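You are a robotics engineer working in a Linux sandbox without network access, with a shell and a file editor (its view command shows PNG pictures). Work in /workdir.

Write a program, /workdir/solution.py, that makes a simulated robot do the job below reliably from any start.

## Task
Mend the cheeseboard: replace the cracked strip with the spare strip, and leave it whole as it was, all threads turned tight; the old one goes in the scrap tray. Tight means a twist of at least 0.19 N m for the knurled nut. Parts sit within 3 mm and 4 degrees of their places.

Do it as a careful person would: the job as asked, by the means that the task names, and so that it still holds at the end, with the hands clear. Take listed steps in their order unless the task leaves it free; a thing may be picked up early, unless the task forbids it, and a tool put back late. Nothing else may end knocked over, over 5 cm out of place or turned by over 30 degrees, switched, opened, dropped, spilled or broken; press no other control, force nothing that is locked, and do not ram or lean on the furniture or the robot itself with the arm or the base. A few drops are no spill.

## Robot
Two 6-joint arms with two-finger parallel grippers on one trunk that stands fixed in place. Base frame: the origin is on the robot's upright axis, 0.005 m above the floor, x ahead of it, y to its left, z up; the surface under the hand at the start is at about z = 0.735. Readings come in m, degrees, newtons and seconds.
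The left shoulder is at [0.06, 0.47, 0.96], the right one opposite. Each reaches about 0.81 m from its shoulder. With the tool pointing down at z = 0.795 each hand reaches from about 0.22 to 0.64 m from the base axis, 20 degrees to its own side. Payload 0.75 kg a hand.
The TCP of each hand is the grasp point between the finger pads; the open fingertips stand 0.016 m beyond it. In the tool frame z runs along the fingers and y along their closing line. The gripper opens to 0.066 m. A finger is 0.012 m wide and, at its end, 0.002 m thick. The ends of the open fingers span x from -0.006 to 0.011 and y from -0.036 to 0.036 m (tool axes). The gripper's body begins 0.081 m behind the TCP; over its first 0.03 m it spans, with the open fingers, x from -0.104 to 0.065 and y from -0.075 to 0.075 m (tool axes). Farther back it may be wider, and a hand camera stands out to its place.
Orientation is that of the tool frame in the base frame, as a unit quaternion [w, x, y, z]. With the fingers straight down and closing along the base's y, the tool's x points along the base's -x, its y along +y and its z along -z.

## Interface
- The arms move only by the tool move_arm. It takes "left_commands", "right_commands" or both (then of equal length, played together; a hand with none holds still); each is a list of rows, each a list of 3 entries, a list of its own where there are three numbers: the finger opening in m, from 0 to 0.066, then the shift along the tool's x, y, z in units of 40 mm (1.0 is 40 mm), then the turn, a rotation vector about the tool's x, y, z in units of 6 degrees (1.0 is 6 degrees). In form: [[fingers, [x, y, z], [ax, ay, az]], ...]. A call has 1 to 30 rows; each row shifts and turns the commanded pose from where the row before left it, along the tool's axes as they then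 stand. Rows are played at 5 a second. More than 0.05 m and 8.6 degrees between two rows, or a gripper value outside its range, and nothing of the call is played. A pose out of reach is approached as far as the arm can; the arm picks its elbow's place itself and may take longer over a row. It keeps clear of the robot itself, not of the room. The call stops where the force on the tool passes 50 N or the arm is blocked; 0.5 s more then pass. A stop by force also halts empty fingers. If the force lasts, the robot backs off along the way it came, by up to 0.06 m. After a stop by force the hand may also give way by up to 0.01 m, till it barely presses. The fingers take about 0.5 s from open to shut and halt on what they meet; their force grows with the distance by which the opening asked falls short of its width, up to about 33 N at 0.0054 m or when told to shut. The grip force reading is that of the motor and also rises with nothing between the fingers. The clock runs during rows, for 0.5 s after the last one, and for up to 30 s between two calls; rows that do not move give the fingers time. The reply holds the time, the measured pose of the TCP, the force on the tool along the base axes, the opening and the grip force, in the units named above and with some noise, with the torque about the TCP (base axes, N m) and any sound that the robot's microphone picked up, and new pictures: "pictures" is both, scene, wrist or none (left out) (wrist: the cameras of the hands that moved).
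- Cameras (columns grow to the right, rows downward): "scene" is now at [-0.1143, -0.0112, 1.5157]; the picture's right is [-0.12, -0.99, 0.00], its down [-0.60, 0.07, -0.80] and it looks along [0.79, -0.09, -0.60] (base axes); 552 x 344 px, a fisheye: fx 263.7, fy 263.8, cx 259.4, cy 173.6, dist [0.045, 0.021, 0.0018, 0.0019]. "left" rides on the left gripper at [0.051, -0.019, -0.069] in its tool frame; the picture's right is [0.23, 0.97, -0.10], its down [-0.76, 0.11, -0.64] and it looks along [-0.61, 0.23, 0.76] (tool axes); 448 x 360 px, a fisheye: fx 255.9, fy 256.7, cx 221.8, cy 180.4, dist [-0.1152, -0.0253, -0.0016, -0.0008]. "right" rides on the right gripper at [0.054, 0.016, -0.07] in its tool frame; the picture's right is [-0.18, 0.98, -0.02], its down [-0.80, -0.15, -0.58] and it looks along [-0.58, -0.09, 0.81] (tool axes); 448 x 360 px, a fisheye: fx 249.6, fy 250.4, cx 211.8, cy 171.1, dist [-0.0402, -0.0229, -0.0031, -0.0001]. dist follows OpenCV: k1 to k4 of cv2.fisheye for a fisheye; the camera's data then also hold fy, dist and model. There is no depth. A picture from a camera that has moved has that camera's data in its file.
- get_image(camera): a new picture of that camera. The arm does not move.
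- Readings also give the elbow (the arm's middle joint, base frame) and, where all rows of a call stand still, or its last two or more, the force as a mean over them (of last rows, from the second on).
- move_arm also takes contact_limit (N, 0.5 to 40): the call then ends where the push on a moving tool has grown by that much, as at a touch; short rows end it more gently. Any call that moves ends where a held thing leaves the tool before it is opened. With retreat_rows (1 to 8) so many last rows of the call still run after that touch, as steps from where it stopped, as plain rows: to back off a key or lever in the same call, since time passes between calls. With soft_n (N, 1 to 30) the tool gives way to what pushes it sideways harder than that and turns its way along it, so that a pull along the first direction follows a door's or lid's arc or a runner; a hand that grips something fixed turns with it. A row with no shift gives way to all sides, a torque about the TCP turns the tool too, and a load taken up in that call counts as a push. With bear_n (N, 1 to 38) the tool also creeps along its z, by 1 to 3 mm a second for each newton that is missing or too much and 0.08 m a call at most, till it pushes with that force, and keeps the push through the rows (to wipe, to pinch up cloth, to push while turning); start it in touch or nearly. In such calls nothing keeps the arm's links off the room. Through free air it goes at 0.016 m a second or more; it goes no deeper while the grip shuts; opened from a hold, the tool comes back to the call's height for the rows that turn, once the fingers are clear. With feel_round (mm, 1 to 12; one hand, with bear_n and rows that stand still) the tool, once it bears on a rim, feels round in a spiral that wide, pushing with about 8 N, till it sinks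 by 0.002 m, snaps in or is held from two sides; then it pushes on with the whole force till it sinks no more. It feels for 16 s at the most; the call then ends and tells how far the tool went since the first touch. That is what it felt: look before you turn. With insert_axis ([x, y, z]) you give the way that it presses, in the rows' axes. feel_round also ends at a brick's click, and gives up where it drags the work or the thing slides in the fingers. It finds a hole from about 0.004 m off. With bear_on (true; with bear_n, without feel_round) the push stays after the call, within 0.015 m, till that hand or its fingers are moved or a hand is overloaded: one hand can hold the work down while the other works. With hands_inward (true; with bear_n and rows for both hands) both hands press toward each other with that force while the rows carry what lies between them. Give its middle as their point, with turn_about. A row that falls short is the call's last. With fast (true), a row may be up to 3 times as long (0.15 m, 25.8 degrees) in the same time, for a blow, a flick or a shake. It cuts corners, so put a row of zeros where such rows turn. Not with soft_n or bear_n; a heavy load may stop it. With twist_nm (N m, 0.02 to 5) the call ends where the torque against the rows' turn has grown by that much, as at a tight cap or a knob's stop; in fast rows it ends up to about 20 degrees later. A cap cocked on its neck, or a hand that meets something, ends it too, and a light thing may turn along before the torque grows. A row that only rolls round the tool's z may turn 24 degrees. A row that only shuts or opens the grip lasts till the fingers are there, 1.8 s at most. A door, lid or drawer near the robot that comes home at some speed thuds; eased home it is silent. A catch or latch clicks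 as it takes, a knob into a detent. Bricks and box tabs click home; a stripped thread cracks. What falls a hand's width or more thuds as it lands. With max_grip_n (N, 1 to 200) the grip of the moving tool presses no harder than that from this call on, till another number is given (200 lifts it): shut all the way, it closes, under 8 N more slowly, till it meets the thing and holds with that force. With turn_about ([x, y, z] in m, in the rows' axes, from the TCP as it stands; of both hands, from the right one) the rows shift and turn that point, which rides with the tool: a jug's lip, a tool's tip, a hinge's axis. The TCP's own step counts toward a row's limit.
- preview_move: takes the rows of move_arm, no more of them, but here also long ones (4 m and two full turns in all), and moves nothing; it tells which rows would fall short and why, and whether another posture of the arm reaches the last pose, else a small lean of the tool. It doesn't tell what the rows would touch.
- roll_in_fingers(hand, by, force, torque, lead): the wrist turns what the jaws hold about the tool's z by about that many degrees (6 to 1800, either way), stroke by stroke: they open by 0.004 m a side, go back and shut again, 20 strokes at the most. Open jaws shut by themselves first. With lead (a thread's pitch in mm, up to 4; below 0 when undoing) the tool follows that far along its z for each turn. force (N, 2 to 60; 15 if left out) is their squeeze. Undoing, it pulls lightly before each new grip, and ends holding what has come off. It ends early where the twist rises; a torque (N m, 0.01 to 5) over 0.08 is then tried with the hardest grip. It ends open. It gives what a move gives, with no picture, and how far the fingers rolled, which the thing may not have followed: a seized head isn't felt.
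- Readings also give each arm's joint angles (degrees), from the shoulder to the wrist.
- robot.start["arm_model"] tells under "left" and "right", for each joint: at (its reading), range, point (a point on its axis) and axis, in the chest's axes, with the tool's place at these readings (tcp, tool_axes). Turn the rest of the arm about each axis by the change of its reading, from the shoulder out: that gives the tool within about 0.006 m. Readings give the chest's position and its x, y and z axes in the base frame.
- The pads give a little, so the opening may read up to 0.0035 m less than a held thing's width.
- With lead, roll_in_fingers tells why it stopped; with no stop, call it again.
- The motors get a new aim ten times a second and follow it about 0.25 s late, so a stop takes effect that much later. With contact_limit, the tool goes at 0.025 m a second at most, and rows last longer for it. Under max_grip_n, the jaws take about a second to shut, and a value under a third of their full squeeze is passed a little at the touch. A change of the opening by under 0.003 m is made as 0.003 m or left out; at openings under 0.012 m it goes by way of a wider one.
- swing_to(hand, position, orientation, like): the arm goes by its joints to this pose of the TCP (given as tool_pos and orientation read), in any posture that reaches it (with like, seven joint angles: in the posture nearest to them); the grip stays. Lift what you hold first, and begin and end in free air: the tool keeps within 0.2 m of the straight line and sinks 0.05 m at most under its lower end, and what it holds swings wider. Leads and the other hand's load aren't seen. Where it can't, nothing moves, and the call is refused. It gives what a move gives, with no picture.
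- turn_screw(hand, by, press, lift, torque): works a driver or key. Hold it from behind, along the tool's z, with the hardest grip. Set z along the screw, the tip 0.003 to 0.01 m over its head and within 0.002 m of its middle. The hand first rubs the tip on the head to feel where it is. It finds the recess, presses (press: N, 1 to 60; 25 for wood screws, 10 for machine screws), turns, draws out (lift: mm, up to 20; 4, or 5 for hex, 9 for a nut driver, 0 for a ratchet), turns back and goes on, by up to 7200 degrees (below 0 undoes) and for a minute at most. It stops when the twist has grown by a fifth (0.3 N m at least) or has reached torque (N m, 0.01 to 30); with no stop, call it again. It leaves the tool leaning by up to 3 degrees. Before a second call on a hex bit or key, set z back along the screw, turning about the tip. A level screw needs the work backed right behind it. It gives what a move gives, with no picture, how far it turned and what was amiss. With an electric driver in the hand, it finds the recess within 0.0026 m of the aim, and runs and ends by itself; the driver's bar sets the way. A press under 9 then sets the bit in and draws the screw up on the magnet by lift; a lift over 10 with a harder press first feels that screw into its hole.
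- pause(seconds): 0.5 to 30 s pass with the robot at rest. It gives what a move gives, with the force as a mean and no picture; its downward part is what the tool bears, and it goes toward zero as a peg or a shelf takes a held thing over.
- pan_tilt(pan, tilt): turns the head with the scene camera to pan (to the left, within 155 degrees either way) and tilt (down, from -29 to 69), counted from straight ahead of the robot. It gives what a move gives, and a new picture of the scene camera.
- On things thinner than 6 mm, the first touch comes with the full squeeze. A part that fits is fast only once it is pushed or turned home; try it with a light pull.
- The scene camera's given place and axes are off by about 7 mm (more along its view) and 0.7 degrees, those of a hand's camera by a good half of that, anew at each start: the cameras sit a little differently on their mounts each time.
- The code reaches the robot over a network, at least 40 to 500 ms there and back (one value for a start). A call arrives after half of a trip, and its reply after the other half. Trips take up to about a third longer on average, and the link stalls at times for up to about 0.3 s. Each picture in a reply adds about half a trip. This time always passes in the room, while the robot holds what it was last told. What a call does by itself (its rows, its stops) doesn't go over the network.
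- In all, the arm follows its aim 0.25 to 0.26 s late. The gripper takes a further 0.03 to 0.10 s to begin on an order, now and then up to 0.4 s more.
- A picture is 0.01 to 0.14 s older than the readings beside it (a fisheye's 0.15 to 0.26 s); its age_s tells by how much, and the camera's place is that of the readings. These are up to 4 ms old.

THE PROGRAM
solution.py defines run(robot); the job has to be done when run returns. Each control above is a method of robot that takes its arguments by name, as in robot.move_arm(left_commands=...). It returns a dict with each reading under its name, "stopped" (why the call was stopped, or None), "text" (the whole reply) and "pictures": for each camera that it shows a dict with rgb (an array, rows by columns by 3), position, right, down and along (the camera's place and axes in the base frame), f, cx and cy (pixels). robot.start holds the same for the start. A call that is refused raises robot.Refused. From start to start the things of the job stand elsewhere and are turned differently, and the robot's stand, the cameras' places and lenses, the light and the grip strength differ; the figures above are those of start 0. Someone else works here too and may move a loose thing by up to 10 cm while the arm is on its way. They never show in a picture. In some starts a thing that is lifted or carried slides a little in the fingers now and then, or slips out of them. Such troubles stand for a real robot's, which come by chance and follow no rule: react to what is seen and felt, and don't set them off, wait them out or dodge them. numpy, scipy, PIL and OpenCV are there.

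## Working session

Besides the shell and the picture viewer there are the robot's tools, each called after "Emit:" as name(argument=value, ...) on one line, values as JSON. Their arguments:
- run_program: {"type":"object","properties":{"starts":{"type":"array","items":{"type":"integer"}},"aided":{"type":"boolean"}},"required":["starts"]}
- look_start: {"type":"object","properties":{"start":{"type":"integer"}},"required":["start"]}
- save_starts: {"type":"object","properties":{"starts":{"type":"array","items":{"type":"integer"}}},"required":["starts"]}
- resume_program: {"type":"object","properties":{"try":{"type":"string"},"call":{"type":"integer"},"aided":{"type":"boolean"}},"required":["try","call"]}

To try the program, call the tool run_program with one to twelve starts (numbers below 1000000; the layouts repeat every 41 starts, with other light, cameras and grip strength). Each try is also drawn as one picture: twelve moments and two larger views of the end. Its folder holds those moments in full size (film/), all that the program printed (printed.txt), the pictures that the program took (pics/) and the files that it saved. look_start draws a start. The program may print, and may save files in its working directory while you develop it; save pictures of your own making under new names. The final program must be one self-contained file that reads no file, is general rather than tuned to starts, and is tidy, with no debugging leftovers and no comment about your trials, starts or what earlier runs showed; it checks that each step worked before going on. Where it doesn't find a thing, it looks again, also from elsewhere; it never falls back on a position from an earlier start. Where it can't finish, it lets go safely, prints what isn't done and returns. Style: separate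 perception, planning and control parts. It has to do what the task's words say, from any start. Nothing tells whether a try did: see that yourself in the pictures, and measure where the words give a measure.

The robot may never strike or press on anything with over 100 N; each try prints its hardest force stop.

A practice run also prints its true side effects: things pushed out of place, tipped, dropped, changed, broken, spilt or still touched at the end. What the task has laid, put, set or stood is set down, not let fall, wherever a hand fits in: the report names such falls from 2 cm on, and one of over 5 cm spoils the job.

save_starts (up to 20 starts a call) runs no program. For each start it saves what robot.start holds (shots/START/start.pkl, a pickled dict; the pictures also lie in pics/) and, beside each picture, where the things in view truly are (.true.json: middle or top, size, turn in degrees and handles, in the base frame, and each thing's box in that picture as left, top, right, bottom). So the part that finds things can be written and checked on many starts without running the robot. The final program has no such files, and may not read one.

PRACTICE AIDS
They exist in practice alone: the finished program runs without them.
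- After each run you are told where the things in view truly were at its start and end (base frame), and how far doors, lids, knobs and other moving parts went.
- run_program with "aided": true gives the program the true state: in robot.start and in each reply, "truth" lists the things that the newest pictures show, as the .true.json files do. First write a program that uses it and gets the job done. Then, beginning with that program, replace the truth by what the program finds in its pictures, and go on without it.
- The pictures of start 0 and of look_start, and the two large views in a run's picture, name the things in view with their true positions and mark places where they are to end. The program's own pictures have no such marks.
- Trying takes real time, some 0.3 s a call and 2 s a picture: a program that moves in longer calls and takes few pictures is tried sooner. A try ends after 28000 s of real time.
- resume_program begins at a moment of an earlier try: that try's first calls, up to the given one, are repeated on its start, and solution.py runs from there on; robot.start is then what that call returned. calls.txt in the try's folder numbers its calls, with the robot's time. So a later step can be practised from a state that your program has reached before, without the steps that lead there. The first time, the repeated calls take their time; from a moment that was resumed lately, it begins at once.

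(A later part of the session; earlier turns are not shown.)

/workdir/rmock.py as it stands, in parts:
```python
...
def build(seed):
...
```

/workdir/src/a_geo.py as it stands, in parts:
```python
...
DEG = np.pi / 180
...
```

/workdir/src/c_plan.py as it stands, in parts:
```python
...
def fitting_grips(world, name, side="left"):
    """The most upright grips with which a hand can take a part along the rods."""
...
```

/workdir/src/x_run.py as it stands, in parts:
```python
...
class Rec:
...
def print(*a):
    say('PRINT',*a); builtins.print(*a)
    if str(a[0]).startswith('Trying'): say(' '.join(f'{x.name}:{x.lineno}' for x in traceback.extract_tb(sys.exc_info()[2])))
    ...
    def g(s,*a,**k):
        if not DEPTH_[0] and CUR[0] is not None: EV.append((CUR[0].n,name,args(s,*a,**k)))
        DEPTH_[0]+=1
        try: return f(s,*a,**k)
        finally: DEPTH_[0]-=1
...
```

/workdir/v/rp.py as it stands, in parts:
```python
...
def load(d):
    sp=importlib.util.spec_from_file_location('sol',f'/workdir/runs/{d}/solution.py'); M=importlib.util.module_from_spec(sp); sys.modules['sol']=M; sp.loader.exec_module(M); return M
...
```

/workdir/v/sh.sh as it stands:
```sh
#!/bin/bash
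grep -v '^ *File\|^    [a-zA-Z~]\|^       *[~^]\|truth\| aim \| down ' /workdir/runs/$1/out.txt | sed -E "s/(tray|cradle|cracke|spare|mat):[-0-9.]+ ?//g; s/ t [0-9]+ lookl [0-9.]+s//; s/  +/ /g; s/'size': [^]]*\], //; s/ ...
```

Emit:
resume_program(try="035_start91", call=268, aided=true)

```text
start 91: the program ran to its end; ended at 755 s after 91 calls; force stops 0; side effects: striped foot is still touched; picture: runs/038_start91/film.png
truly, at the start (base frame, m): rod strip middle [0.372, 0.09, 0.854], turned -88.0 degrees; padauk board strip middle [0.372, 0.09, 0.795], turned -88.0 degrees; maple board strip middle [0.372, 0.09, 0.815], turned -88.0 degrees; spare strip middle [0.425, 0.387, 0.772], turned -88.0 degrees; maple board strip middle [0.372, 0.09, 0.882], turned -88.0 degrees; handle strip middle [0.372, 0.09, 0.918], turned -88.0 degrees; knurled nut middle [0.37, 0.166, 0.948], turned -88.0 degrees; knurled nut middle [0.375, 0.014, 0.948], turned -88.0 degrees; cracked strip middle [0.372, 0.09, 0.849], turned -88.0 degrees; scrap tray top [0.35, -0.23, 0.747], turned -89.0 degrees; board cradle middle [0.372, 0.09, 0.76], turned -88.0 degrees; scrap tray middle [0.35, -0.23, 0.763], turned -89.0 degrees; repair parts board middle [0.299, 0.395, 0.751], turned -81.0 degrees; leaflet middle [0.582, 0.011, 0.876], turned -81.0 degrees
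truly, at the end (base frame, m): rod strip middle [0.372, 0.089, 0.854], turned -88.0 degrees; padauk board strip middle [0.372, 0.089, 0.795], turned -88.0 degrees; maple board strip middle [0.372, 0.089, 0.815], turned -88.0 degrees; spare strip middle [0.425, 0.386, 0.772], turned -88.0 degrees; maple board strip middle [0.346, 0.448, 0.765], turned -81.0 degrees; handle strip middle [0.288, 0.346, 0.774], turned -81.0 degrees; knurled nut middle [0.309, 0.514, 0.76], turned 140.0 degrees; knurled nut middle [0.343, 0.281, 0.76], turned -165.0 degrees; cracked strip middle [0.372, 0.089, 0.849], turned -88.0 degrees; scrap tray top [0.35, -0.23, 0.747], turned -89.0 degrees; board cradle middle [0.372, 0.09, 0.76], turned -88.0 degrees; leaflet middle [0.582, 0.011, 0.876], turned -81.0 degrees; repair parts board middle [0.299, 0.395, 0.751], turned -81.0 degrees; scrap tray middle [0.35, -0.23, 0.763], turned -89.0 degrees
Trying again, as the right hand was stopped in its way down.
Trying again, as the right hand was stopped in its way down.
Trying again, as the right hand was stopped in its way down.
Trying again, as the right hand was stopped in its way down.
Trying again, as the right hand was stopped in its way down.
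Trying again, as the right hand was stopped in its way down.
Trying again, as the right hand was stopped in its way down.
step 5 <run_path>.Trouble: the right hand was stopped in its way down
```

```bash
cd /workdir; v/sh.sh 038_start91 | head -8; python3 - <<'E'
import pickle
L=pickle.load(open('/workdir/runs/038_start91/log.pkl','rb'))
for n in range(274,283):
    f,k,r=L[n-268]; c=k.get('right_commands',[[None]]); print(n,f,len(c),c[0][0],r['right_tool_pos'],r['right_grip_width'],r['right_wrist_force'],r['right_ft_torque'])
E
```

```text
=== step 5 scrap cracked call 268 t 594.80
273 t 605 lookr 0.2s ('cradle',) handle:0.57 
276 t 609 lookr 0.2s ('cradle',) maple:0.66 handle:0.71 far nu:0.71 
278 t 614 lookr 0.1s handle:0.69 
PRINT Trying again, as the right hand was stopped in its way down.
attempt:2090 scrap:2001 pull_off:1694 settle:1594 expect:1573
284 t 623 lookr 0.1s ('cradle',) 
287 t 627 lookr 0.2s ('cradle',) maple:0.66 handle:0.71 far nu:0.74 
274 swing_to 1 None [0.364, 0.043, 1.0447] 0.066 [6.4, 9.6, 3.7] [-0.13, 0.11, 0.09]
275 move_arm 5 0.04 [0.3732, 0.0983, 1.0073] 0.04 [-6.5, -7.8, -2.2] [-0.17, 0.04, 0.04]
276 move_arm 1 0.04 [0.3726, 0.0991, 1.0063] 0.04 [-7.1, -11.9, -3.1] [-0.01, -0.06, -0.04]
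277 move_arm 17 0.04 [0.3718, 0.1033, 0.8894] 0.04 [-0.2, -0.8, 15.6] [-1.46, -0.11, 0.03]
278 move_arm 1 0.04 [0.3719, 0.1033, 0.8894] 0.04 [-1.5, -0.2, 16.3] [-1.48, -0.05, 0.03]
279 move_arm 1 None [0.3719, 0.1033, 0.8894] 0.04 [-0.2, 1.0, 15.9] [-1.42, -0.08, 0.01]
280 move_arm 1 0.04 [0.3719, 0.1033, 0.8894] 0.04 [-1.3, -0.8, 17.3] [-1.51, -0.11, 0.03]
281 move_arm 14 0.04 [0.3685, 0.103, 0.9703] 0.04 [-7.0, -10.7, -2.4] [0.13, -0.05, -0.07]
282 swing_to 1 None [0.3676, 0.1034, 0.973] 0.04 [4.7, 5.8, 2.3] [-0.16, 0.04, 0.01]
```

View /workdir/runs/038_start91/film.png

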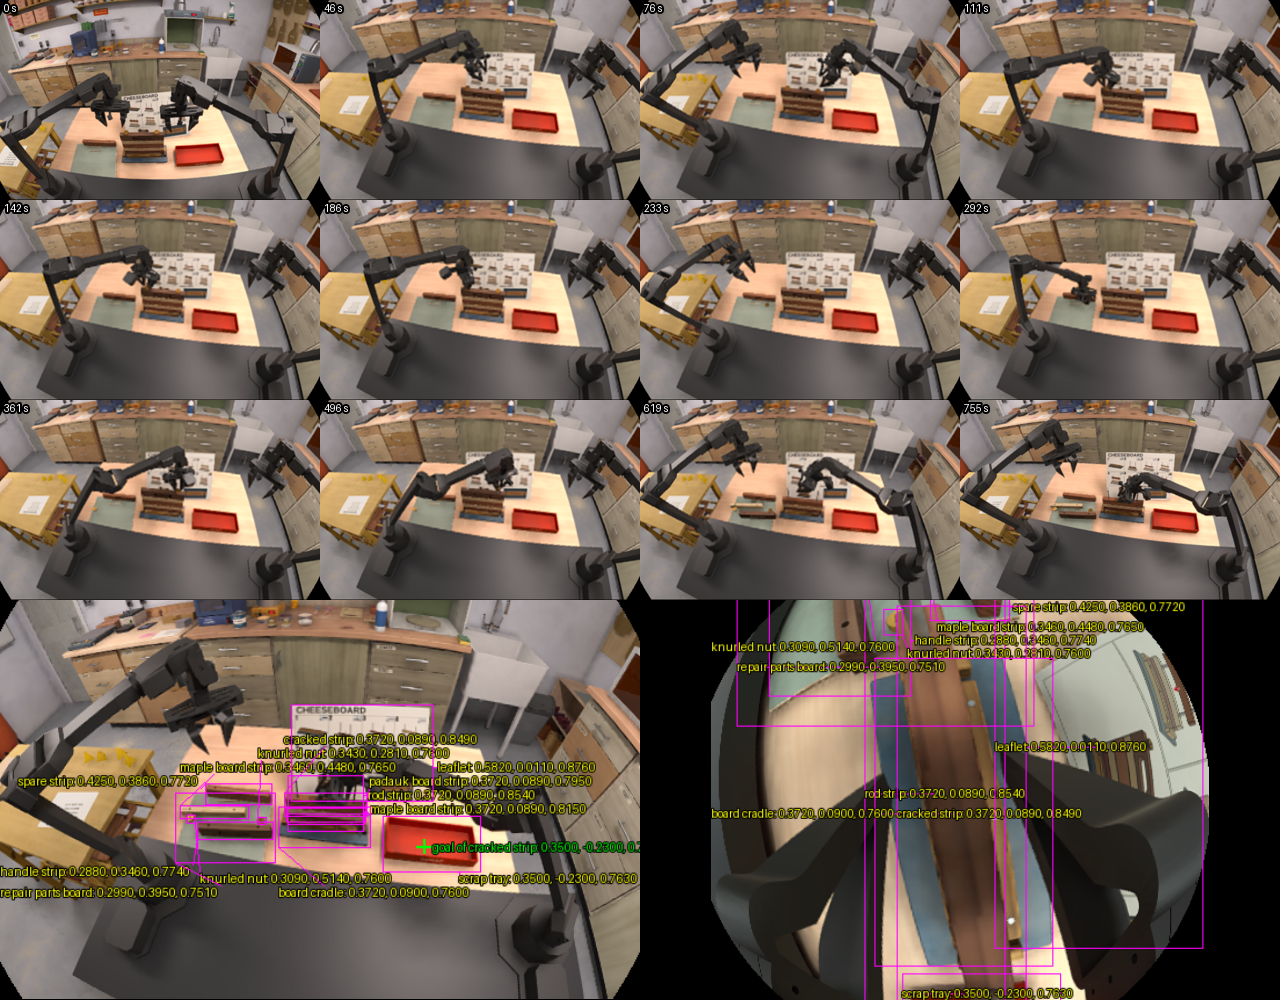

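```bash
cd /workdir; grep -o '^[0-9]* .* t[0-9]* \[[^]]*\]' v/m.txt | sed -E 's/ ok.* t/ t/' | grep -v t12 | tr '\n' ';'; cat > v/rt.py <<'E'
import sys; sys.path.insert(0,'/workdir'); import os; os.chdir('/workdir')
from rmock import *
import collections
P=builtins.print
for rng in (range(0,400),range(1000,1400)):
    c=collections.Counter()
    for seed in rng:
        R,J,W=build(seed)
        try: g=fitting_grips(W,'spare')[0]; c[(round(np.arccos(-g[2,2])/DEG))]+=1
        except Trouble: c['X']+=1
    P(c)
E
OMP_NUM_THREADS=1 python3 v/rt.py; grep -h -A6 "step 5 scrap" runs/02[5-8]_start{41,74,82,115}/out.txt 2>/dev/null| grep -o "hold.*" | head -8
```

```text
0 t16 [-47. -92.];Counter({12: 384, 14: 6, 20: 4, 22: 2, 24: 2, 26: 1, 18: 1})
Counter({12: 370, 16: 10, 14: 9, 18: 4, 20: 3, 24: 1, 28: 1, 22: 1, 26: 1})
hold [  9.22   0.06 -12.74   0.39 -14.48   0.23]
hold [  9.85   0.07 -12.64   0.41 -14.43   0.25]
hold [  3.99  -0.05 -12.34  -0.24 -11.07  -0.03]
hold [  4.35  -0.05 -12.36  -0.23 -10.76  -0.04]
hold [  9.54   0.03 -14.78  -0.09 -15.76   0.41]
hold [  9.55  -0.01 -14.8   -0.2  -15.79   0.39]
hold [  4.16  -0.06 -13.06   0.27 -12.41  -0.12]
hold [  4.27  -0.04 -13.05   0.28 -12.38  -0.11]
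```

```bash
cd /workdir && wc -l src/*.py && cat b.sh fin.sh
```

```text
   136 src/a_geo.py
   949 src/b_see.py
   345 src/c_plan.py
   110 src/d_ctl.py
   583 src/e_job.py
     2 src/x_ck.py
    33 src/x_dev.py
    38 src/x_e10.py
    33 src/x_e11.py
    47 src/x_e12.py
    35 src/x_e13.py
     3 src/x_e14.py
    35 src/x_e3.py
    18 src/x_e4.py
    40 src/x_e5.py
    14 src/x_e6.py
    23 src/x_e7.py
     1 src/x_e8.py
    18 src/x_e9.py
   100 src/x_run.py
  2563 total
#!/bin/bash
cd /workdir; ./mk.sh a_geo.py b_see.py c_plan.py d_ctl.py e_job.py x_run.py "$@"
#!/bin/bash
cd /workdir; ./mk.sh a_geo.py b_see.py c_plan.py d_ctl.py e_job.py
grep -v -E '^ *self\.(note|dbg)\(' solution.py > v/s.tmp && mv v/s.tmp solution.py; python3 -m py_compile solution.py
```

```bash
cd /workdir && cat src/c_plan.py
```

```text
from b_see import *


# ======================================================================================
# Planning
# ======================================================================================

PINCH = np.array([5.5, 0, 15]) * MM
DEPTH = {"cracked": 13 * MM, "spare": 13 * MM, "maple": 13 * MM, "handle": 10 * MM,
         "near nut": 7.5 * MM, "far nut": 7.5 * MM}
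OPEN, WIDE_OPEN = 40 * MM, 64 * MM
DETOURS = np.array([0, 8, 20, 45, 90, 150]) * MM
PEDESTAL = np.array([(-0.1, -0.08, -0.2), (0.12, 0.08, 0.04)])
SIGN = {"left": 1, "right": -1}


def possible(plan, *arguments):
    try:
        plan(*arguments)
    except Trouble:
        return False
    return True


def grip_pose(azimuth, tilt, depth):
    """The tool's pose in the frame of a part. A positive tilt has the camera on top."""
    return shift(z=-depth) @ turn(z=azimuth) @ turn(y=-tilt) @ turn(x=np.pi) @ shift(*-PINCH)


def width_in(name, grip):
    """A part's size along the closing line of a grip."""
    return size_of(name)[np.abs(grip[:3, 1]).argmax()]


def leans(name, grip):
    """Whether a grip's closing line is not square to the sides of a strip."""
    return not name.endswith("nut") and np.abs(grip[:3, 1]).max() < np.cos(7 * DEG)


def opening_for(name, grip):
    return max(OPEN, width_in(name, grip) + 15 * MM)


def rest_pose(side):
    """Where a hand waits, out of the other one's way and of the head's view."""
    return shift(0.28, 0.3 * SIGN[side], 1.1) @ grip_pose(-135 * DEG * SIGN[side], 0, 0)


def reaches(world, side, tool, rise, ease=1.0):
    """Whether the arm has this pose, and the one above it, well within its range."""
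    links = world.links[side]
    return all(np.all(links.leeway(world.joints_for(side, shift(z=z) @ tool)) > ease * links.EASE) for z in (0, rise))


def raised(world, side, tool, height):
    """A pose that much higher, drawn in toward the shoulder as far as elbow and wrist demand."""
    inward = unit((world.links[side].shoulder - tool[:3, 3])[:2])
    for distance in np.linspace(0, height, 20):
        goal = shift(*inward * distance, height) @ tool
        q = world.joints_for(side, goal)
        if q[2] > 10 * DEG and q[4] < 123 * DEG:
            break
    return goal


def fitting_grips(world, name, side="left"):
    """The most upright grips with which a hand can take a part along the rods."""
    if name.endswith("nut"):
        tilt = Strokes(world, name).tilt
        return [grip_pose(azimuth * DEG, tilt, DEPTH[name]) for azimuth in range(0, 360, 15)]
    for extra in range(0, 30, 2):
        grip = (turn(z=np.pi * (side == "right")) @ shift(x=min(4 + 1.25 * extra, 19) * MM)
                @ grip_pose(0, (12 + extra) * DEG, DEPTH[name]))
        if reaches(world, side, world.seat(name) @ grip, world.overlap(name) + 20 * MM):
            return [grip]
    raise Trouble(f"the seat of the {name} is out of reach")


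class Strokes:
    """How the left hand turns a nut: its tilt, and the azimuths between which it can sweep."""

    def __init__(self, world, name):
        self.world, self.name, plans = world, name, []
        for tilt in np.arange(0, -49, -8) * DEG:
            first, before = None, None
            for azimuth in np.arange(-360, 361, 6) * DEG:
                tool = world.seat(name) @ grip_pose(azimuth, tilt, DEPTH[name])
                q = world.joints_for("left", tool)
                if not reaches(world, "left", tool, 25 * MM):
                    first = None
                elif first is None or np.abs(q - before).max() > 30 * DEG:
                    first = azimuth
                elif azimuth - first > 50 * DEG:
                    plans.append((min(azimuth - first, 240 * DEG) * (1 + 0.6 * tilt), azimuth - first, tilt, first))
                before = q
        if not plans:
            raise Trouble(f"the {name} is out of reach")
        _, self.span, self.tilt, self.first = max(plans)
        self.middle, self.last = self.first + self.span / 2, self.first + self.span

    def tool(self, azimuth, rise):
        return self.world.seat(self.name) @ shift(z=rise) @ grip_pose(azimuth, self.tilt, DEPTH[self.name])

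    def azimuth_of(self, tool):
        return self.middle + wrap(heading(inverse(self.world.seat(self.name)) @ tool) - self.middle)


@functools.cache
def hand_points(opening):
    """Points on the open fingers, the camera and the gripper's body."""
    share = np.linspace(0, 1, 7)[:, None, None]
    fingers = [(c[2] * share + c[3:6] * (1 - share)).reshape(-1, 3) for c in finger_corners(opening)]
    boxes = (((-45, -75, -111), (65, 75, -81)), ((35, -32, -81), (67, 32, -55)), ((-104, -25, -135), (-60, 25, -92)))
    return np.vstack(fingers + [Block(np.array(a) * MM, np.array(b) * MM, 15 * MM).lines[:, :3] for a, b in boxes])


def part_points(world, name):
    return Block(*bounds_of(name), 10 * MM).lines[:, :3] * world.scale


def box_of(world, name):
    """A box round a thing, as the way into its frame and two corners."""
    return (inverse(world.pose(name)), *bounds_of(name) * world.scale)


def obstacles(world, but):
    """Boxes round the things, the bench and the robot's own body."""
    boxes = [box_of(world, name) for name in world.things if name not in but]
    pedestals = [(shift(*-links.shoulder), *PEDESTAL) for links in world.links.values()]
    bench = [] if "bench" in but else [(inverse(world.pose("bench")), (-2, -2, -1), (2, 2, 0))]
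    return boxes + pedestals + bench + [(np.eye(4), OWN_BASE.low, OWN_BASE.high + 12 * MM)]


def clearance(points, boxes):
    gaps = []
    for back, low, high in boxes:
        local = apply(back, points)
        gaps.append(np.linalg.norm(local - np.clip(local, low, high), axis=1).min())
    return min(gaps)


def plan_line(world, side, start, goals, step=0.025):
    """Joint readings along straight lines through the goals, easing in at the end."""
    links, path = world.links[side], [world.joints_for(side, start)]
    for goal in goals:
        first, last = path[-1], world.joints_for(side, goal)
        distance, angle = apart(start, goal)[0], np.abs(last - first).max()
        count = int(max(distance / step, angle / (8 * DEG))) + 1
        shares = list(np.arange(1, count + 1) / count)
        if goal is goals[-1] and (distance / count > 5 * MM or angle / count > 3 * DEG):
            shares[-1:] = [1 - 0.45 / count, 1 - 0.15 / count, 1]
        for share in shares:
            T = world.tool_at(side, first + share * (last - first))
            T[:3, 3] = start[:3, 3] + share * (goal[:3, 3] - start[:3, 3])
            path.append(world.joints_for(side, T))
        start = goal
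    leeway = links.leeway(np.array(path))
    if np.any(leeway < np.minimum(0, leeway[0] - DEG)) or np.abs(np.diff(path, axis=0)).max() > 45 * DEG:
        raise Trouble(f"the {side} arm cannot follow a path")
    return path[1:]


def plan_way(world, side, goal, held):
    """The lowest way up, across and down that keeps the hand and its load clear of everything."""
    start, points, boxes = world.pose(side), hand_points(OPEN), obstacles(world, (held,))
    if held:
        points = np.vstack([points, apply(inverse(start) @ world.pose(held), part_points(world, held))])
    level = max(start[2, 3], goal[2, 3])
    ups, overs = ([raised(world, side, T, z - T[2, 3]) for z in np.unique([T[2, 3], *(level + DETOURS)])]
                  for T in (start, goal))
    routes = [route for up, over in sorted(itertools.product(ups, overs), key=lambda e: e[0][2, 3] + e[1][2, 3])
              for route in ([up, over], [up, pose(up, (up[0, 3], *over[1:3, 3])), over])]
    best, way = 0.5, None
    for route in routes:
        try:
            tools = [world.tool_at(side, q) for q in plan_line(world, side, route[0], route[1:])]
        except Trouble:
            continue
        goals = [T for T in route if min(apart(T, start)[0], apart(T, goal)[0]) > MM] + [goal]
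        ease = min(clearance(apply(T, points), boxes)
                   / min(20 * MM, *(10 * MM + 0.1 * np.linalg.norm((T - end)[:3, 3]) for end in (start, goal)))
                   for T in tools)
        if ease > best and possible(plan_line, world, side, start, goals):
            best, way = ease, goals
        if best >= 1:
            break
    if way is None:
        raise Trouble(f"the {side} hand has no clear way")
    return way


def roomiest(world, name, options, ground, enough):
    """Of some resting poses, each with the arms and grips that it has to suit, the first that has the most room."""
    boxes = obstacles(world, (name, ground, "bench"))
    load = [] if world.things[name].parent == "bench" else [part_points(world, name)]

    def room(option):
        rest, grips = option
        points = np.vstack(load + [apply(grip, hand_points(opening_for(name, grip))) for _, grip in grips])
        return min(clearance(apply(rest, points), boxes), enough)

    def feasible(side, tool, ease):
        elbow, wrist, _ = world.links[side].frames(world.joints_for(side, tool))
        forearm = np.linspace(elbow[:3, 3], wrist[:3, 3], 20)
        return reaches(world, side, tool, 75 * MM, ease) and clearance(forearm, boxes) > 45 * MM

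    rooms = sorted(zip(map(room, options), options), key=lambda entry: -entry[0])
    for ease, (gap, (rest, grips)) in itertools.product((1.0, 0.4) if ground == "tray" else (1.0,), rooms):
        if gap > 4 * MM and all(feasible(side, rest @ grip, ease) for side, grip in grips):
            return rest, grips
    raise Trouble(f"there is no room for the {name}")


def bench_rests(world, name, face):
    """Resting poses on the bench in front of the cradle."""
    return [world.pose("cradle") @ shift(x * MM, y * MM) @ turn(z=yaw * DEG) @ lying(name, face, world.scale)
            for yaw in (0, -10, 10) for x in range(-50, 300, 20) for y in range(-90, -156 + 2 * abs(yaw), -5)]


def plan_parking(world, name, grip, face):
    """Where a held part can wait: on the mat or, failing that, on the bench."""
    mat, scale, grips = world.pose("mat"), world.scale, [("left", grip)]
    if face:
        grips.append(("left", righting_grip(name, face, scale)))
    elif not name.endswith("nut"):
        grips.append(("left", *fitting_grips(world, name)))
    if face and size_of(name, face)[0] < LENGTH / 2:
        places = itertools.product((0, -50, 50, -100, 100), range(100, -101, -25), range(0, 360, 30))
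    elif name.endswith("nut"):
        places = [(x, y, yaw) for x in (-115, 115, -80, 80) for y in range(25, -116, -14) for yaw in range(0, 360, 30)]
    else:
        places = [(x, y, 0) for y in (*range(40, -121, -5), 45, 50, 55) for x in (0, 25, -25, 45, -45)]
    rests = [mat @ shift(x * MM * scale, y * MM * scale, MAT_TOP * scale) @ turn(z=yaw * DEG) @ lying(name, face, scale)
             for x, y, yaw in places]
    try:
        return roomiest(world, name, [(rest, grips) for rest in rests], "mat", (16 if name.endswith("nut") else 28) * MM)[0]
    except Trouble:
        return roomiest(world, name, [(rest, grips) for rest in bench_rests(world, name, face)], None, 16 * MM)[0]


def plan_relay(world, name, grip, face):
    """Where on the bench the left hand can leave a strip for the right hand."""
    grips = [("left", grip), ("right", free_grips(world, "right", name, face)[0])]
    rests = [rest for rest in bench_rests(world, name, face) if abs(rest[1, 3]) < 0.15]
    rests.sort(key=lambda rest: abs(rest[1, 3]) // 0.04)
    return roomiest(world, name, [(rest, grips) for rest in rests], None, 20 * MM)[0]


def plan_scrap(world, side, name, grip, face):
    """How a held strip goes into the tray."""
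    floor = world.pose("tray") @ shift(z=LEVEL["tray"] * world.scale)
    rests = [floor @ shift(x * MM, y * MM) @ turn(z=yaw) @ lying(name, face, world.scale)
             for y in (0, 12, -12) for x in (0, 8, -8) for yaw in (0, np.pi)]
    rests.sort(key=lambda rest: apart(rest, world.pose(name))[1].round(2))
    return roomiest(world, name, [(rest, [(side, grip)]) for rest in rests], "tray", 10 * MM)[0]


def can_pass_on(world, name):
    """Whether the left hand can bring a strip from the board to the tray or to a place for the right hand."""
    [grip] = fitting_grips(world, name)
    return possible(plan_scrap, world, "left", name, grip, 0) or possible(plan_relay, world, name, grip, 0)


def free_grips(world, side, name, face, lean=0, depth=None):
    """Grips from above on a part that rests on some face, the best first."""
    top = inverse(lying(name, face, world.scale)) @ shift(z=size_of(name, face)[2] * world.scale)
    if name.endswith("nut"):
        return [top @ grip_pose(azimuth * DEG, tilt * DEG, NUT_RADIUS if face % 2 else DEPTH[name])
                for tilt in (0, 20, -20, 40) for azimuth in range(0, 360, 180 if face % 2 else 15)]
    line = top @ shift(z=-(depth or DEPTH[name])) @ turn(x=lean * DEG)
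    return [line @ turn(z=azimuth) @ shift(x=along * MM) @ grip_pose(0, tilt * DEG, 0)
            for along in (-12, 20, -45, 45) for azimuth in (0, np.pi)[::SIGN[side]] for tilt in (25, 10, 40, -10, -30)]


def righted(name, face):
    """The face on which a toppled part has to rest next. A strip is righted by way of its end."""
    if name.endswith("nut"):
        return int(face == 2)
    return 0 if face == ON_END else ON_END


def righting_grip(name, face, scale):
    """A slanting grip that suits a toppled part both as it rests now and as it has to rest next."""
    up, back = (FACES[k][2, :3] for k in sorted((face, righted(name, face))))
    if name.endswith("nut"):
        point = np.array([0, 0, -5 * MM])
    else:
        point = bounds_of(name).mean(0) + up * (size_of(name) / 2 - 9 * MM)
    return pose(np.c_[-back, np.cross(back, up), up], point * scale) @ grip_pose(0, 42 * DEG, 0) @ shift(z=3 * MM)


def plan_grip(world, side, name, grips):
    """Of some grips on a part that stands free, the first that has room."""
    rest = world.pose(name)
    if name.endswith("nut"):
        grips = sorted(grips, key=lambda grip: np.abs(world.joints_for(side, rest @ grip)[[3, 5]]).sum())
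    ground = world.ground(world.middle(name))
    _, [(_, grip)] = roomiest(world, name, [(rest, [(side, grip)]) for grip in grips], ground, 16 * MM)
    return grip


def plan_free_grip(world, side, name):
    """Any grip on a part that stands free: next to other things, a shallow one or one that leans away from them."""
    for lean, depth in ((0, None), (12, None), (-12, None), (0, 7 * MM), (24, None), (-24, None)):
        with contextlib.suppress(Trouble):
            return plan_grip(world, side, name, free_grips(world, side, name, world.face(name), lean, depth))
    raise Trouble(f"the {name} is hemmed in or out of reach")


def plan_removal(world, name):
    """Where the left hand can bring a part that stands free."""
    return plan_parking(world, name, plan_free_grip(world, "left", name), world.face(name))


def plan_views(world, side, point):
    """Poses from which a hand's camera looks down on a point, each from another side."""
    boxes, hand, home = obstacles(world, world.group(side)), hand_points(WIDE_OPEN), rest_pose(side)[:2, 3]
    for azimuth, tilt, height in ((-95, 22, 0.29), (-170, 0, 0.2), (-130, 15, 0.29), (-225, -10, 0.29)):
        aslant = turn(z=SIGN[side] * azimuth * DEG) @ shift(x=height * np.tan((22 - tilt) * DEG), z=height)
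        view = shift(*point[:2]) @ world.pose("bench") @ aslant @ grip_pose(0, tilt * DEG, 0)
        for share in np.arange(0, 1, 0.1):
            tool = shift(*share * (home - view[:2, 3])) @ view
            if reaches(world, side, tool, 0) and clearance(apply(tool, hand), boxes) > 40 * MM:
                yield tool
                break


def plan_near_views(world, name):
    """Poses from which the left hand's camera sees a nut aslant or a strip from above, each from another side."""
    boxes, hand, tilts = obstacles(world, ()), hand_points(WIDE_OPEN), (-28, -15) if name.endswith("nut") else (20, 10)
    for quarter in range(0, 360, 90):
        for back, tilt, azimuth in itertools.product((50, 80, 120), tilts, range(quarter, quarter + 90, 30)):
            tool = shift(*world.middle(name)) @ grip_pose(azimuth * DEG, tilt * DEG, 0) @ shift(z=-back * MM)
            if reaches(world, "left", tool, 0) and clearance(apply(tool, hand), boxes) > 18 * MM:
                yield tool
                break


def plan_close_view(world, aside):
    """A pose from which the left hand's camera sees the whole board from near by, up to so many degrees aside."""
    for tilt, azimuth in itertools.product((25, 35, 45), range(aside, -1, -5)):
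        view = world.seat("handle") @ shift(0, -aside * MM, (70 - 0.8 * aside) * MM) @ grip_pose(azimuth * DEG, tilt * DEG, 0)
        if reaches(world, "left", view, 0):
            return view
    raise Trouble("the board is out of reach")
```

```bash
cd /workdir && sed -n 1,300p src/e_job.py
```

```text
from d_ctl import *


class Hand(Arm):
    """An arm that looks, picks parts up and sets them down."""

    held, face, calibrated = None, 0, False

    @property
    def hold(self):
        """The tool's pose in the frame of the held part."""
        return inverse(self.world.pose(self.held)) @ self.pose

    def picture(self):
        self.play([self.command], pictures="wrist")
        self.check_grip()
        picture = Picture(self.side, self.reply["pictures"][self.side])
        if not self.calibrated:
            self.world.fit_fingers(picture)
            self.calibrated = True
        return picture

    def look(self, targets=None, jogged=True):
        if jogged:
            self.world.jog_board()
        self.world.take_in(self.picture(), self.held, targets)

    def check_grip(self):
        if self.held and self.opening < 14 * MM:
            name, self.held = self.held, None
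            self.world.drop(name)
            raise Trouble(f"the {name} slipped out")

    def expect(self, fine, what):
        self.check_grip()
        if not fine:
            raise Trouble(f"the {self.side} hand was stopped in its {what}")

    def travel(self, goal):
        self.anchor()
        self.expect(self.move(*plan_way(self.world, self.side, goal, self.held)), "travel")

    def rest(self):
        if apart(self.pose, rest_pose(self.side))[0] > 0.04:
            self.travel(rest_pose(self.side))

    def lift(self, height):
        self.expect(self.move(raised(self.world, self.side, self.pose, height), step=0.008, learn=0), "lift")

    def approach(self, goal, *targets):
        """Go to a pose, and see from there that things are still in their places."""
        self.travel(goal)
        self.look(targets)

    def settle(self, goal, within):
        """Come down onto a pose, again and again until the hand is true enough."""
        for _ in range(4):
            self.expect(not self.is_held_up, "way down")
            miss = (self.pose - goal)[:3, 3]
            if np.linalg.norm(miss[:2]) < within and abs(miss[2]) < 1.5 * MM:
                return
            self.hop(goal, 0.7)

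    def shut_on(self, name):
        opening, grip = self.fingers, inverse(self.world.pose(name)) @ self.pose
        self.grip(0.0)
        if not -4.5 * MM < self.opening - width_in(name, grip) * self.world.scale < (8 if leans(name, grip) else 2) * MM:
            self.grip(opening)
            raise Trouble(f"the fingers did not shut on the {name}")

    def take_over(self, name):
        """Note that a part now rides between the fingers, which have centred and straightened it unless they lean."""
        self.held, self.face = name, self.world.face(name)
        middle = shift(z=-HEIGHT[name] * self.world.scale / 2)
        local = inverse(self.pose) @ self.world.pose(name) @ middle
        sd = spread(1.5, 1, 3, 1)
        if not leans(name, inverse(local)):
            local[1, 3], sd = 0, spread(0.3, 0.3, 0.7, 0.5)
        if not name.endswith("nut"):
            local[:3, :3] = rot(np.cross(local[:3, 0], unit(local[:3, 0] * (1, 0, 1)))) @ local[:3, :3]
        elif not self.face:
            local = local @ turn(z=heading(inverse(local)))
        self.world.put(name, self.side, local @ inverse(middle), sd)
        self.world.upset.discard(name)

    def pick_up(self, name, grips, face):
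        """Take a part that stands free by one of these grips, with which it can be set down on that face."""
        world = self.world
        grip = plan_grip(world, self.side, name, grips)
        self.fingers = opening_for(name, grip)
        for height in (75 * MM, 35 * MM):
            self.approach(shift(z=height) @ world.pose(name) @ grip, name)
        goal = world.pose(name) @ grip
        try:
            self.expect(self.move(shift(z=25 * MM) @ goal, goal, step=0.008), "way down")
            self.settle(goal, 1.5 * MM)
            self.look([])
            self.shut_on(name)
        except Trouble:
            world.miss(name)
            raise
        self.take_over(name)
        self.face = face
        self.lift(15 * MM)
        self.look()

    def pick_up_anyhow(self, name):
        self.pick_up(name, [plan_free_grip(self.world, self.side, name)], self.world.face(name))

    def lower(self, gap):
        """Let the held part down until it bears on something about that far below."""
        start = self.pose[2, 3]
        self.expect(self.move(shift(z=-gap) @ self.pose, step=0.004, learn=0), "way down")
        for extra in np.arange(1, 7) * 2.5 * MM:
            before = self.pose[2, 3]
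            self.expect(self.slide((0, 0, -2.5 * MM)), "way down")
            if before - self.pose[2, 3] < 1 * MM and self.pose[2, 3] - (start - gap - extra) > 2.5 * MM:
                break
        self.slide((0, 0, 2.5 * MM))

    def release(self):
        self.grip(opening_for(self.held, self.hold))
        name, self.held = self.held, None
        return name

    def set_down(self, rest, *targets):
        """Set the held part down in a resting pose."""
        world = self.world
        self.approach(shift(z=60 * MM) @ rest @ self.hold, *targets)
        self.expect(self.move(*(shift(z=z * MM) @ rest @ self.hold for z in (50, 10)), step=0.008), "way down")
        self.lower(world.pose(self.held)[2, 3] - rest[2, 3])
        name = self.release()
        world.lay(name, *world.place(name), spread(1, 0.7, 0.3, 0.7))
        self.lift((140 if self.face == ON_END else 55) * MM)
        self.look()


class Fitter(Hand):
    """A hand that takes the board apart and puts it together."""

    def outward(self, distance):
        """A level shift away from the shoulder.

        Friction on the rods bends the soft arm outward in a push and inward in a pull,
        so a strip that is led on the other side of its bores cannot wedge itself.
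        """
        return shift(*unit((self.pose[:3, 3] - self.links.shoulder)[:2]) * distance)

    def pull_off(self, name):
        """Take the top strip and draw it off the rods."""
        world, free = self.world, self.world.overlap(name) + 15 * MM
        self.fingers = OPEN
        [grip] = fitting_grips(world, name, self.side)
        self.approach(shift(z=free) @ world.pose(name) @ grip, "cradle")
        self.expect(self.move(*(shift(z=z) @ world.pose(name) @ grip for z in (free - 10 * MM, 0)), step=0.01), "way down")
        self.look()
        goal = world.pose(name) @ grip
        self.settle(goal, 1 * MM)
        self.shut_on(name)
        self.take_over(name)
        self.expect(self.move(shift(z=free) @ self.outward(0.5 * MM) @ goal, step=0.005, learn=0), "lift")
        self.look()

    def aim(self, goal_of, within):
        """Bring the held part over a pose, looking at both before each correction."""
        bores = [(x, 0, -HEIGHT[self.held]) for x in ((0,) if self.held.endswith("nut") else (-ROD_X, ROD_X))]
        for k in range(6):
            self.hop(goal_of() @ self.hold, 0.7 if k < 2 else 0.4)
            self.look(jogged=False)
            miss = apply(self.world.pose(self.held), bores) - apply(goal_of(), bores)
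            self.note("aim", miss.ravel() / MM)
            if np.linalg.norm(miss[:, :2], axis=1).max() < within * (1 + 0.15 * k) and miss[:, 2].min() > -2 * MM:
                return

    def enter_rods(self):
        """Get both bores of the held strip over the rods, after a look from aside, where it doesn't hide them."""
        world, name = self.world, self.held
        free = world.overlap(name)
        for x, y in np.array([(0, 0), (0, 0), (-1.7, 0), (1.7, 0), (0, 1.7), (0, -1.7)]) * MM:
            self.approach(world.seat(name) @ shift(30 * MM, -40 * MM, free + 18 * MM) @ self.hold, "cradle")
            self.expect(self.move(world.seat(name) @ shift(z=free + 15 * MM) @ self.hold), "approach")
            self.aim(lambda: world.seat(name) @ shift(x, y, free + 3 * MM), 0.6 * MM)
            gap = world.off_seat(name)[2] - free
            self.slide(*[(0, 0, -z) for z in np.linspace(0, gap + 6 * MM, 6)[1:]])
            self.look()
            tops = apply(inverse(world.seat(name)) @ world.pose(name), [(-ROD_X, 0, 0), (ROD_X, 0, 0)])
            self.note("depths", (free - tops[:, 2]) / MM)
            if tops[:, 2].max() < free - 3 * MM:
                return
        raise Trouble(f"the {name} does not go onto the rods")

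    def slide_home(self):
        """Lead the held strip down the rods and leave it in its seat."""
        world, name = self.world, self.held
        inward = [0.6, 1.5, 0, 2.5, -1, 3.5]
        while (rise := self.rise_of(name)) > 11 * MM:
            if not inward:
                raise Trouble(f"the {name} jams on the rods")
            goal = shift(z=rise - 10 * MM) @ self.outward(-inward[0] * MM) @ world.seat(name) @ self.hold
            self.expect(self.move(goal, step=0.004, learn=0), "way down")
            self.note("down", world.off_seat(name) / MM)
            if self.rise_of(name) > rise - 3 * MM:
                del inward[0]
                self.lift(4 * MM)
                self.anchor()
                self.look()
            elif self.rise_of(name) <= 11 * MM:
                self.look()
        self.lower(rise)
        world.put_on_rods(self.release())
        self.lift(world.overlap(name))
        self.look()

    def rise_of(self, name):
        return self.world.off_seat(name)[2]

    def sweep(self, strokes, azimuth, above=0.0, **options):
        """Swing the hand round a nut to an azimuth, following the thread if the fingers are shut."""
        world, start, rise = self.world, strokes.azimuth_of(self.pose), self.rise_of(strokes.name) + above
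        lead = 0 if self.fingers else PITCH * world.scale / (2 * np.pi)
        fast = strokes.tilt > -10 * DEG and not options and abs(azimuth - start) > 60 * DEG
        azimuths = np.linspace(start, azimuth, 2 + int(abs(azimuth - start) / ((15 if fast else 7.5) * DEG)))
        azimuths = np.r_[azimuths[1:-1], azimuth + np.array([0.5, 0.15, 0]) * (azimuths[-2] - azimuth)]
        path = [world.joints_for(self.side, strokes.tool(a, rise + lead * (a - start))) for a in azimuths]
        done = self.track(path, 0 if lead else 0.7, **({"fast": True} if fast else options))
        if lead:
            world.put_on_rods(strokes.name, rise + lead * (strokes.azimuth_of(self.pose) - start))
        return done

    def come_to_nut(self, strokes, azimuth):
        self.fingers = OPEN
        self.approach(strokes.tool(azimuth, 28 * MM), "cradle")
        goal = strokes.tool(azimuth, self.rise_of(strokes.name))
        self.expect(self.move(shift(z=18 * MM) @ goal, goal, step=0.008), "way down")

    def grip_nut(self, strokes, azimuth):
        """Take a new grip on a nut that is between the fingers."""
        self.grip(OPEN)
        self.anchor()
        self.expect(self.sweep(strokes, azimuth, 5 * MM), "swing")
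        self.look()
        self.settle(strokes.tool(azimuth, self.rise_of(strokes.name)), 1.5 * MM)
        self.shut_on(strokes.name)

    def comes_off(self, name):
        """Pull lightly on a held nut, and see whether it leaves the rod or the board comes along."""
        start, rise = self.pose, self.rise_of(name)
        self.move(raised(self.world, self.side, start, 8 * MM), step=0.003, learn=0)
        for _ in range(10):
            lifted = self.pose[2, 3] - start[2, 3]
            if lifted > 3 * MM:
                seen = self.world.rise_under_pull(self.picture(), name)
                self.note("pull", _, "rise", rise / MM, "seen", seen / MM, "hand", lifted / MM)
                if seen > max(self.world.overlap(name) + 1.5 * MM, rise + 4 * MM):
                    return True
                if seen - rise < min(3 * MM, lifted - 2.5 * MM) or lifted > 12 * MM:
                    break
            self.expect(self.slide((0, 0, 3 * MM)), "pull")
        self.move(start, step=0.003, learn=0)
        return False

    def unscrew(self, strokes):
        """Turn a nut off its rod, and end holding it."""
        world, name = self.world, strokes.name
        self.come_to_nut(strokes, strokes.first)
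        turns = (THREAD - self.rise_of(name) / world.scale) / PITCH
        for _ in range(int(11 * 2 * np.pi / strokes.span)):
            self.grip_nut(strokes, strokes.first)
            self.expect(self.sweep(strokes, strokes.last), "turn")
            turns -= strokes.span / (2 * np.pi)
            if turns < 0:
                self.take_over(name)
                if self.comes_off(name):
                    self.lift(8 * MM)
                    return
                turns = 0.7
                self.leave_on_rod()
        raise Trouble(f"the {name} does not come off")

    def leave_on_rod(self):
        self.world.put_on_rods(self.held, self.rise_of(self.held))
        self.held = None

    def start_thread(self, strokes):
        """Set the held nut on its rod and turn it until the thread has caught."""
        world, name = self.world, self.held
        free, pressed = world.overlap(name), 3.5 * MM

        def over(azimuth, rise):
            return world.seat(name) @ shift(z=rise) @ turn(z=azimuth - heading(self.hold))

        def swing(azimuths, rise, learn):
            self.expect(self.move(*(over(azimuth, rise) @ self.hold for azimuth in azimuths), learn=learn), "turn")

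        azimuths = np.linspace(strokes.first, strokes.last, 2 + int(strokes.span / (23 * DEG)))
        self.approach(over(strokes.last, free + 15 * MM) @ self.hold, "cradle")
        for _ in range(4):
            self.aim(lambda: over(strokes.last, free + 2.5 * MM), 0.5 * MM)
            self.slide(*[(0, 0, -z) for z in np.linspace(0, self.rise_of(name) - pressed, 6)[1:]])
            swing(azimuths[-2::-1], pressed, 0)
```

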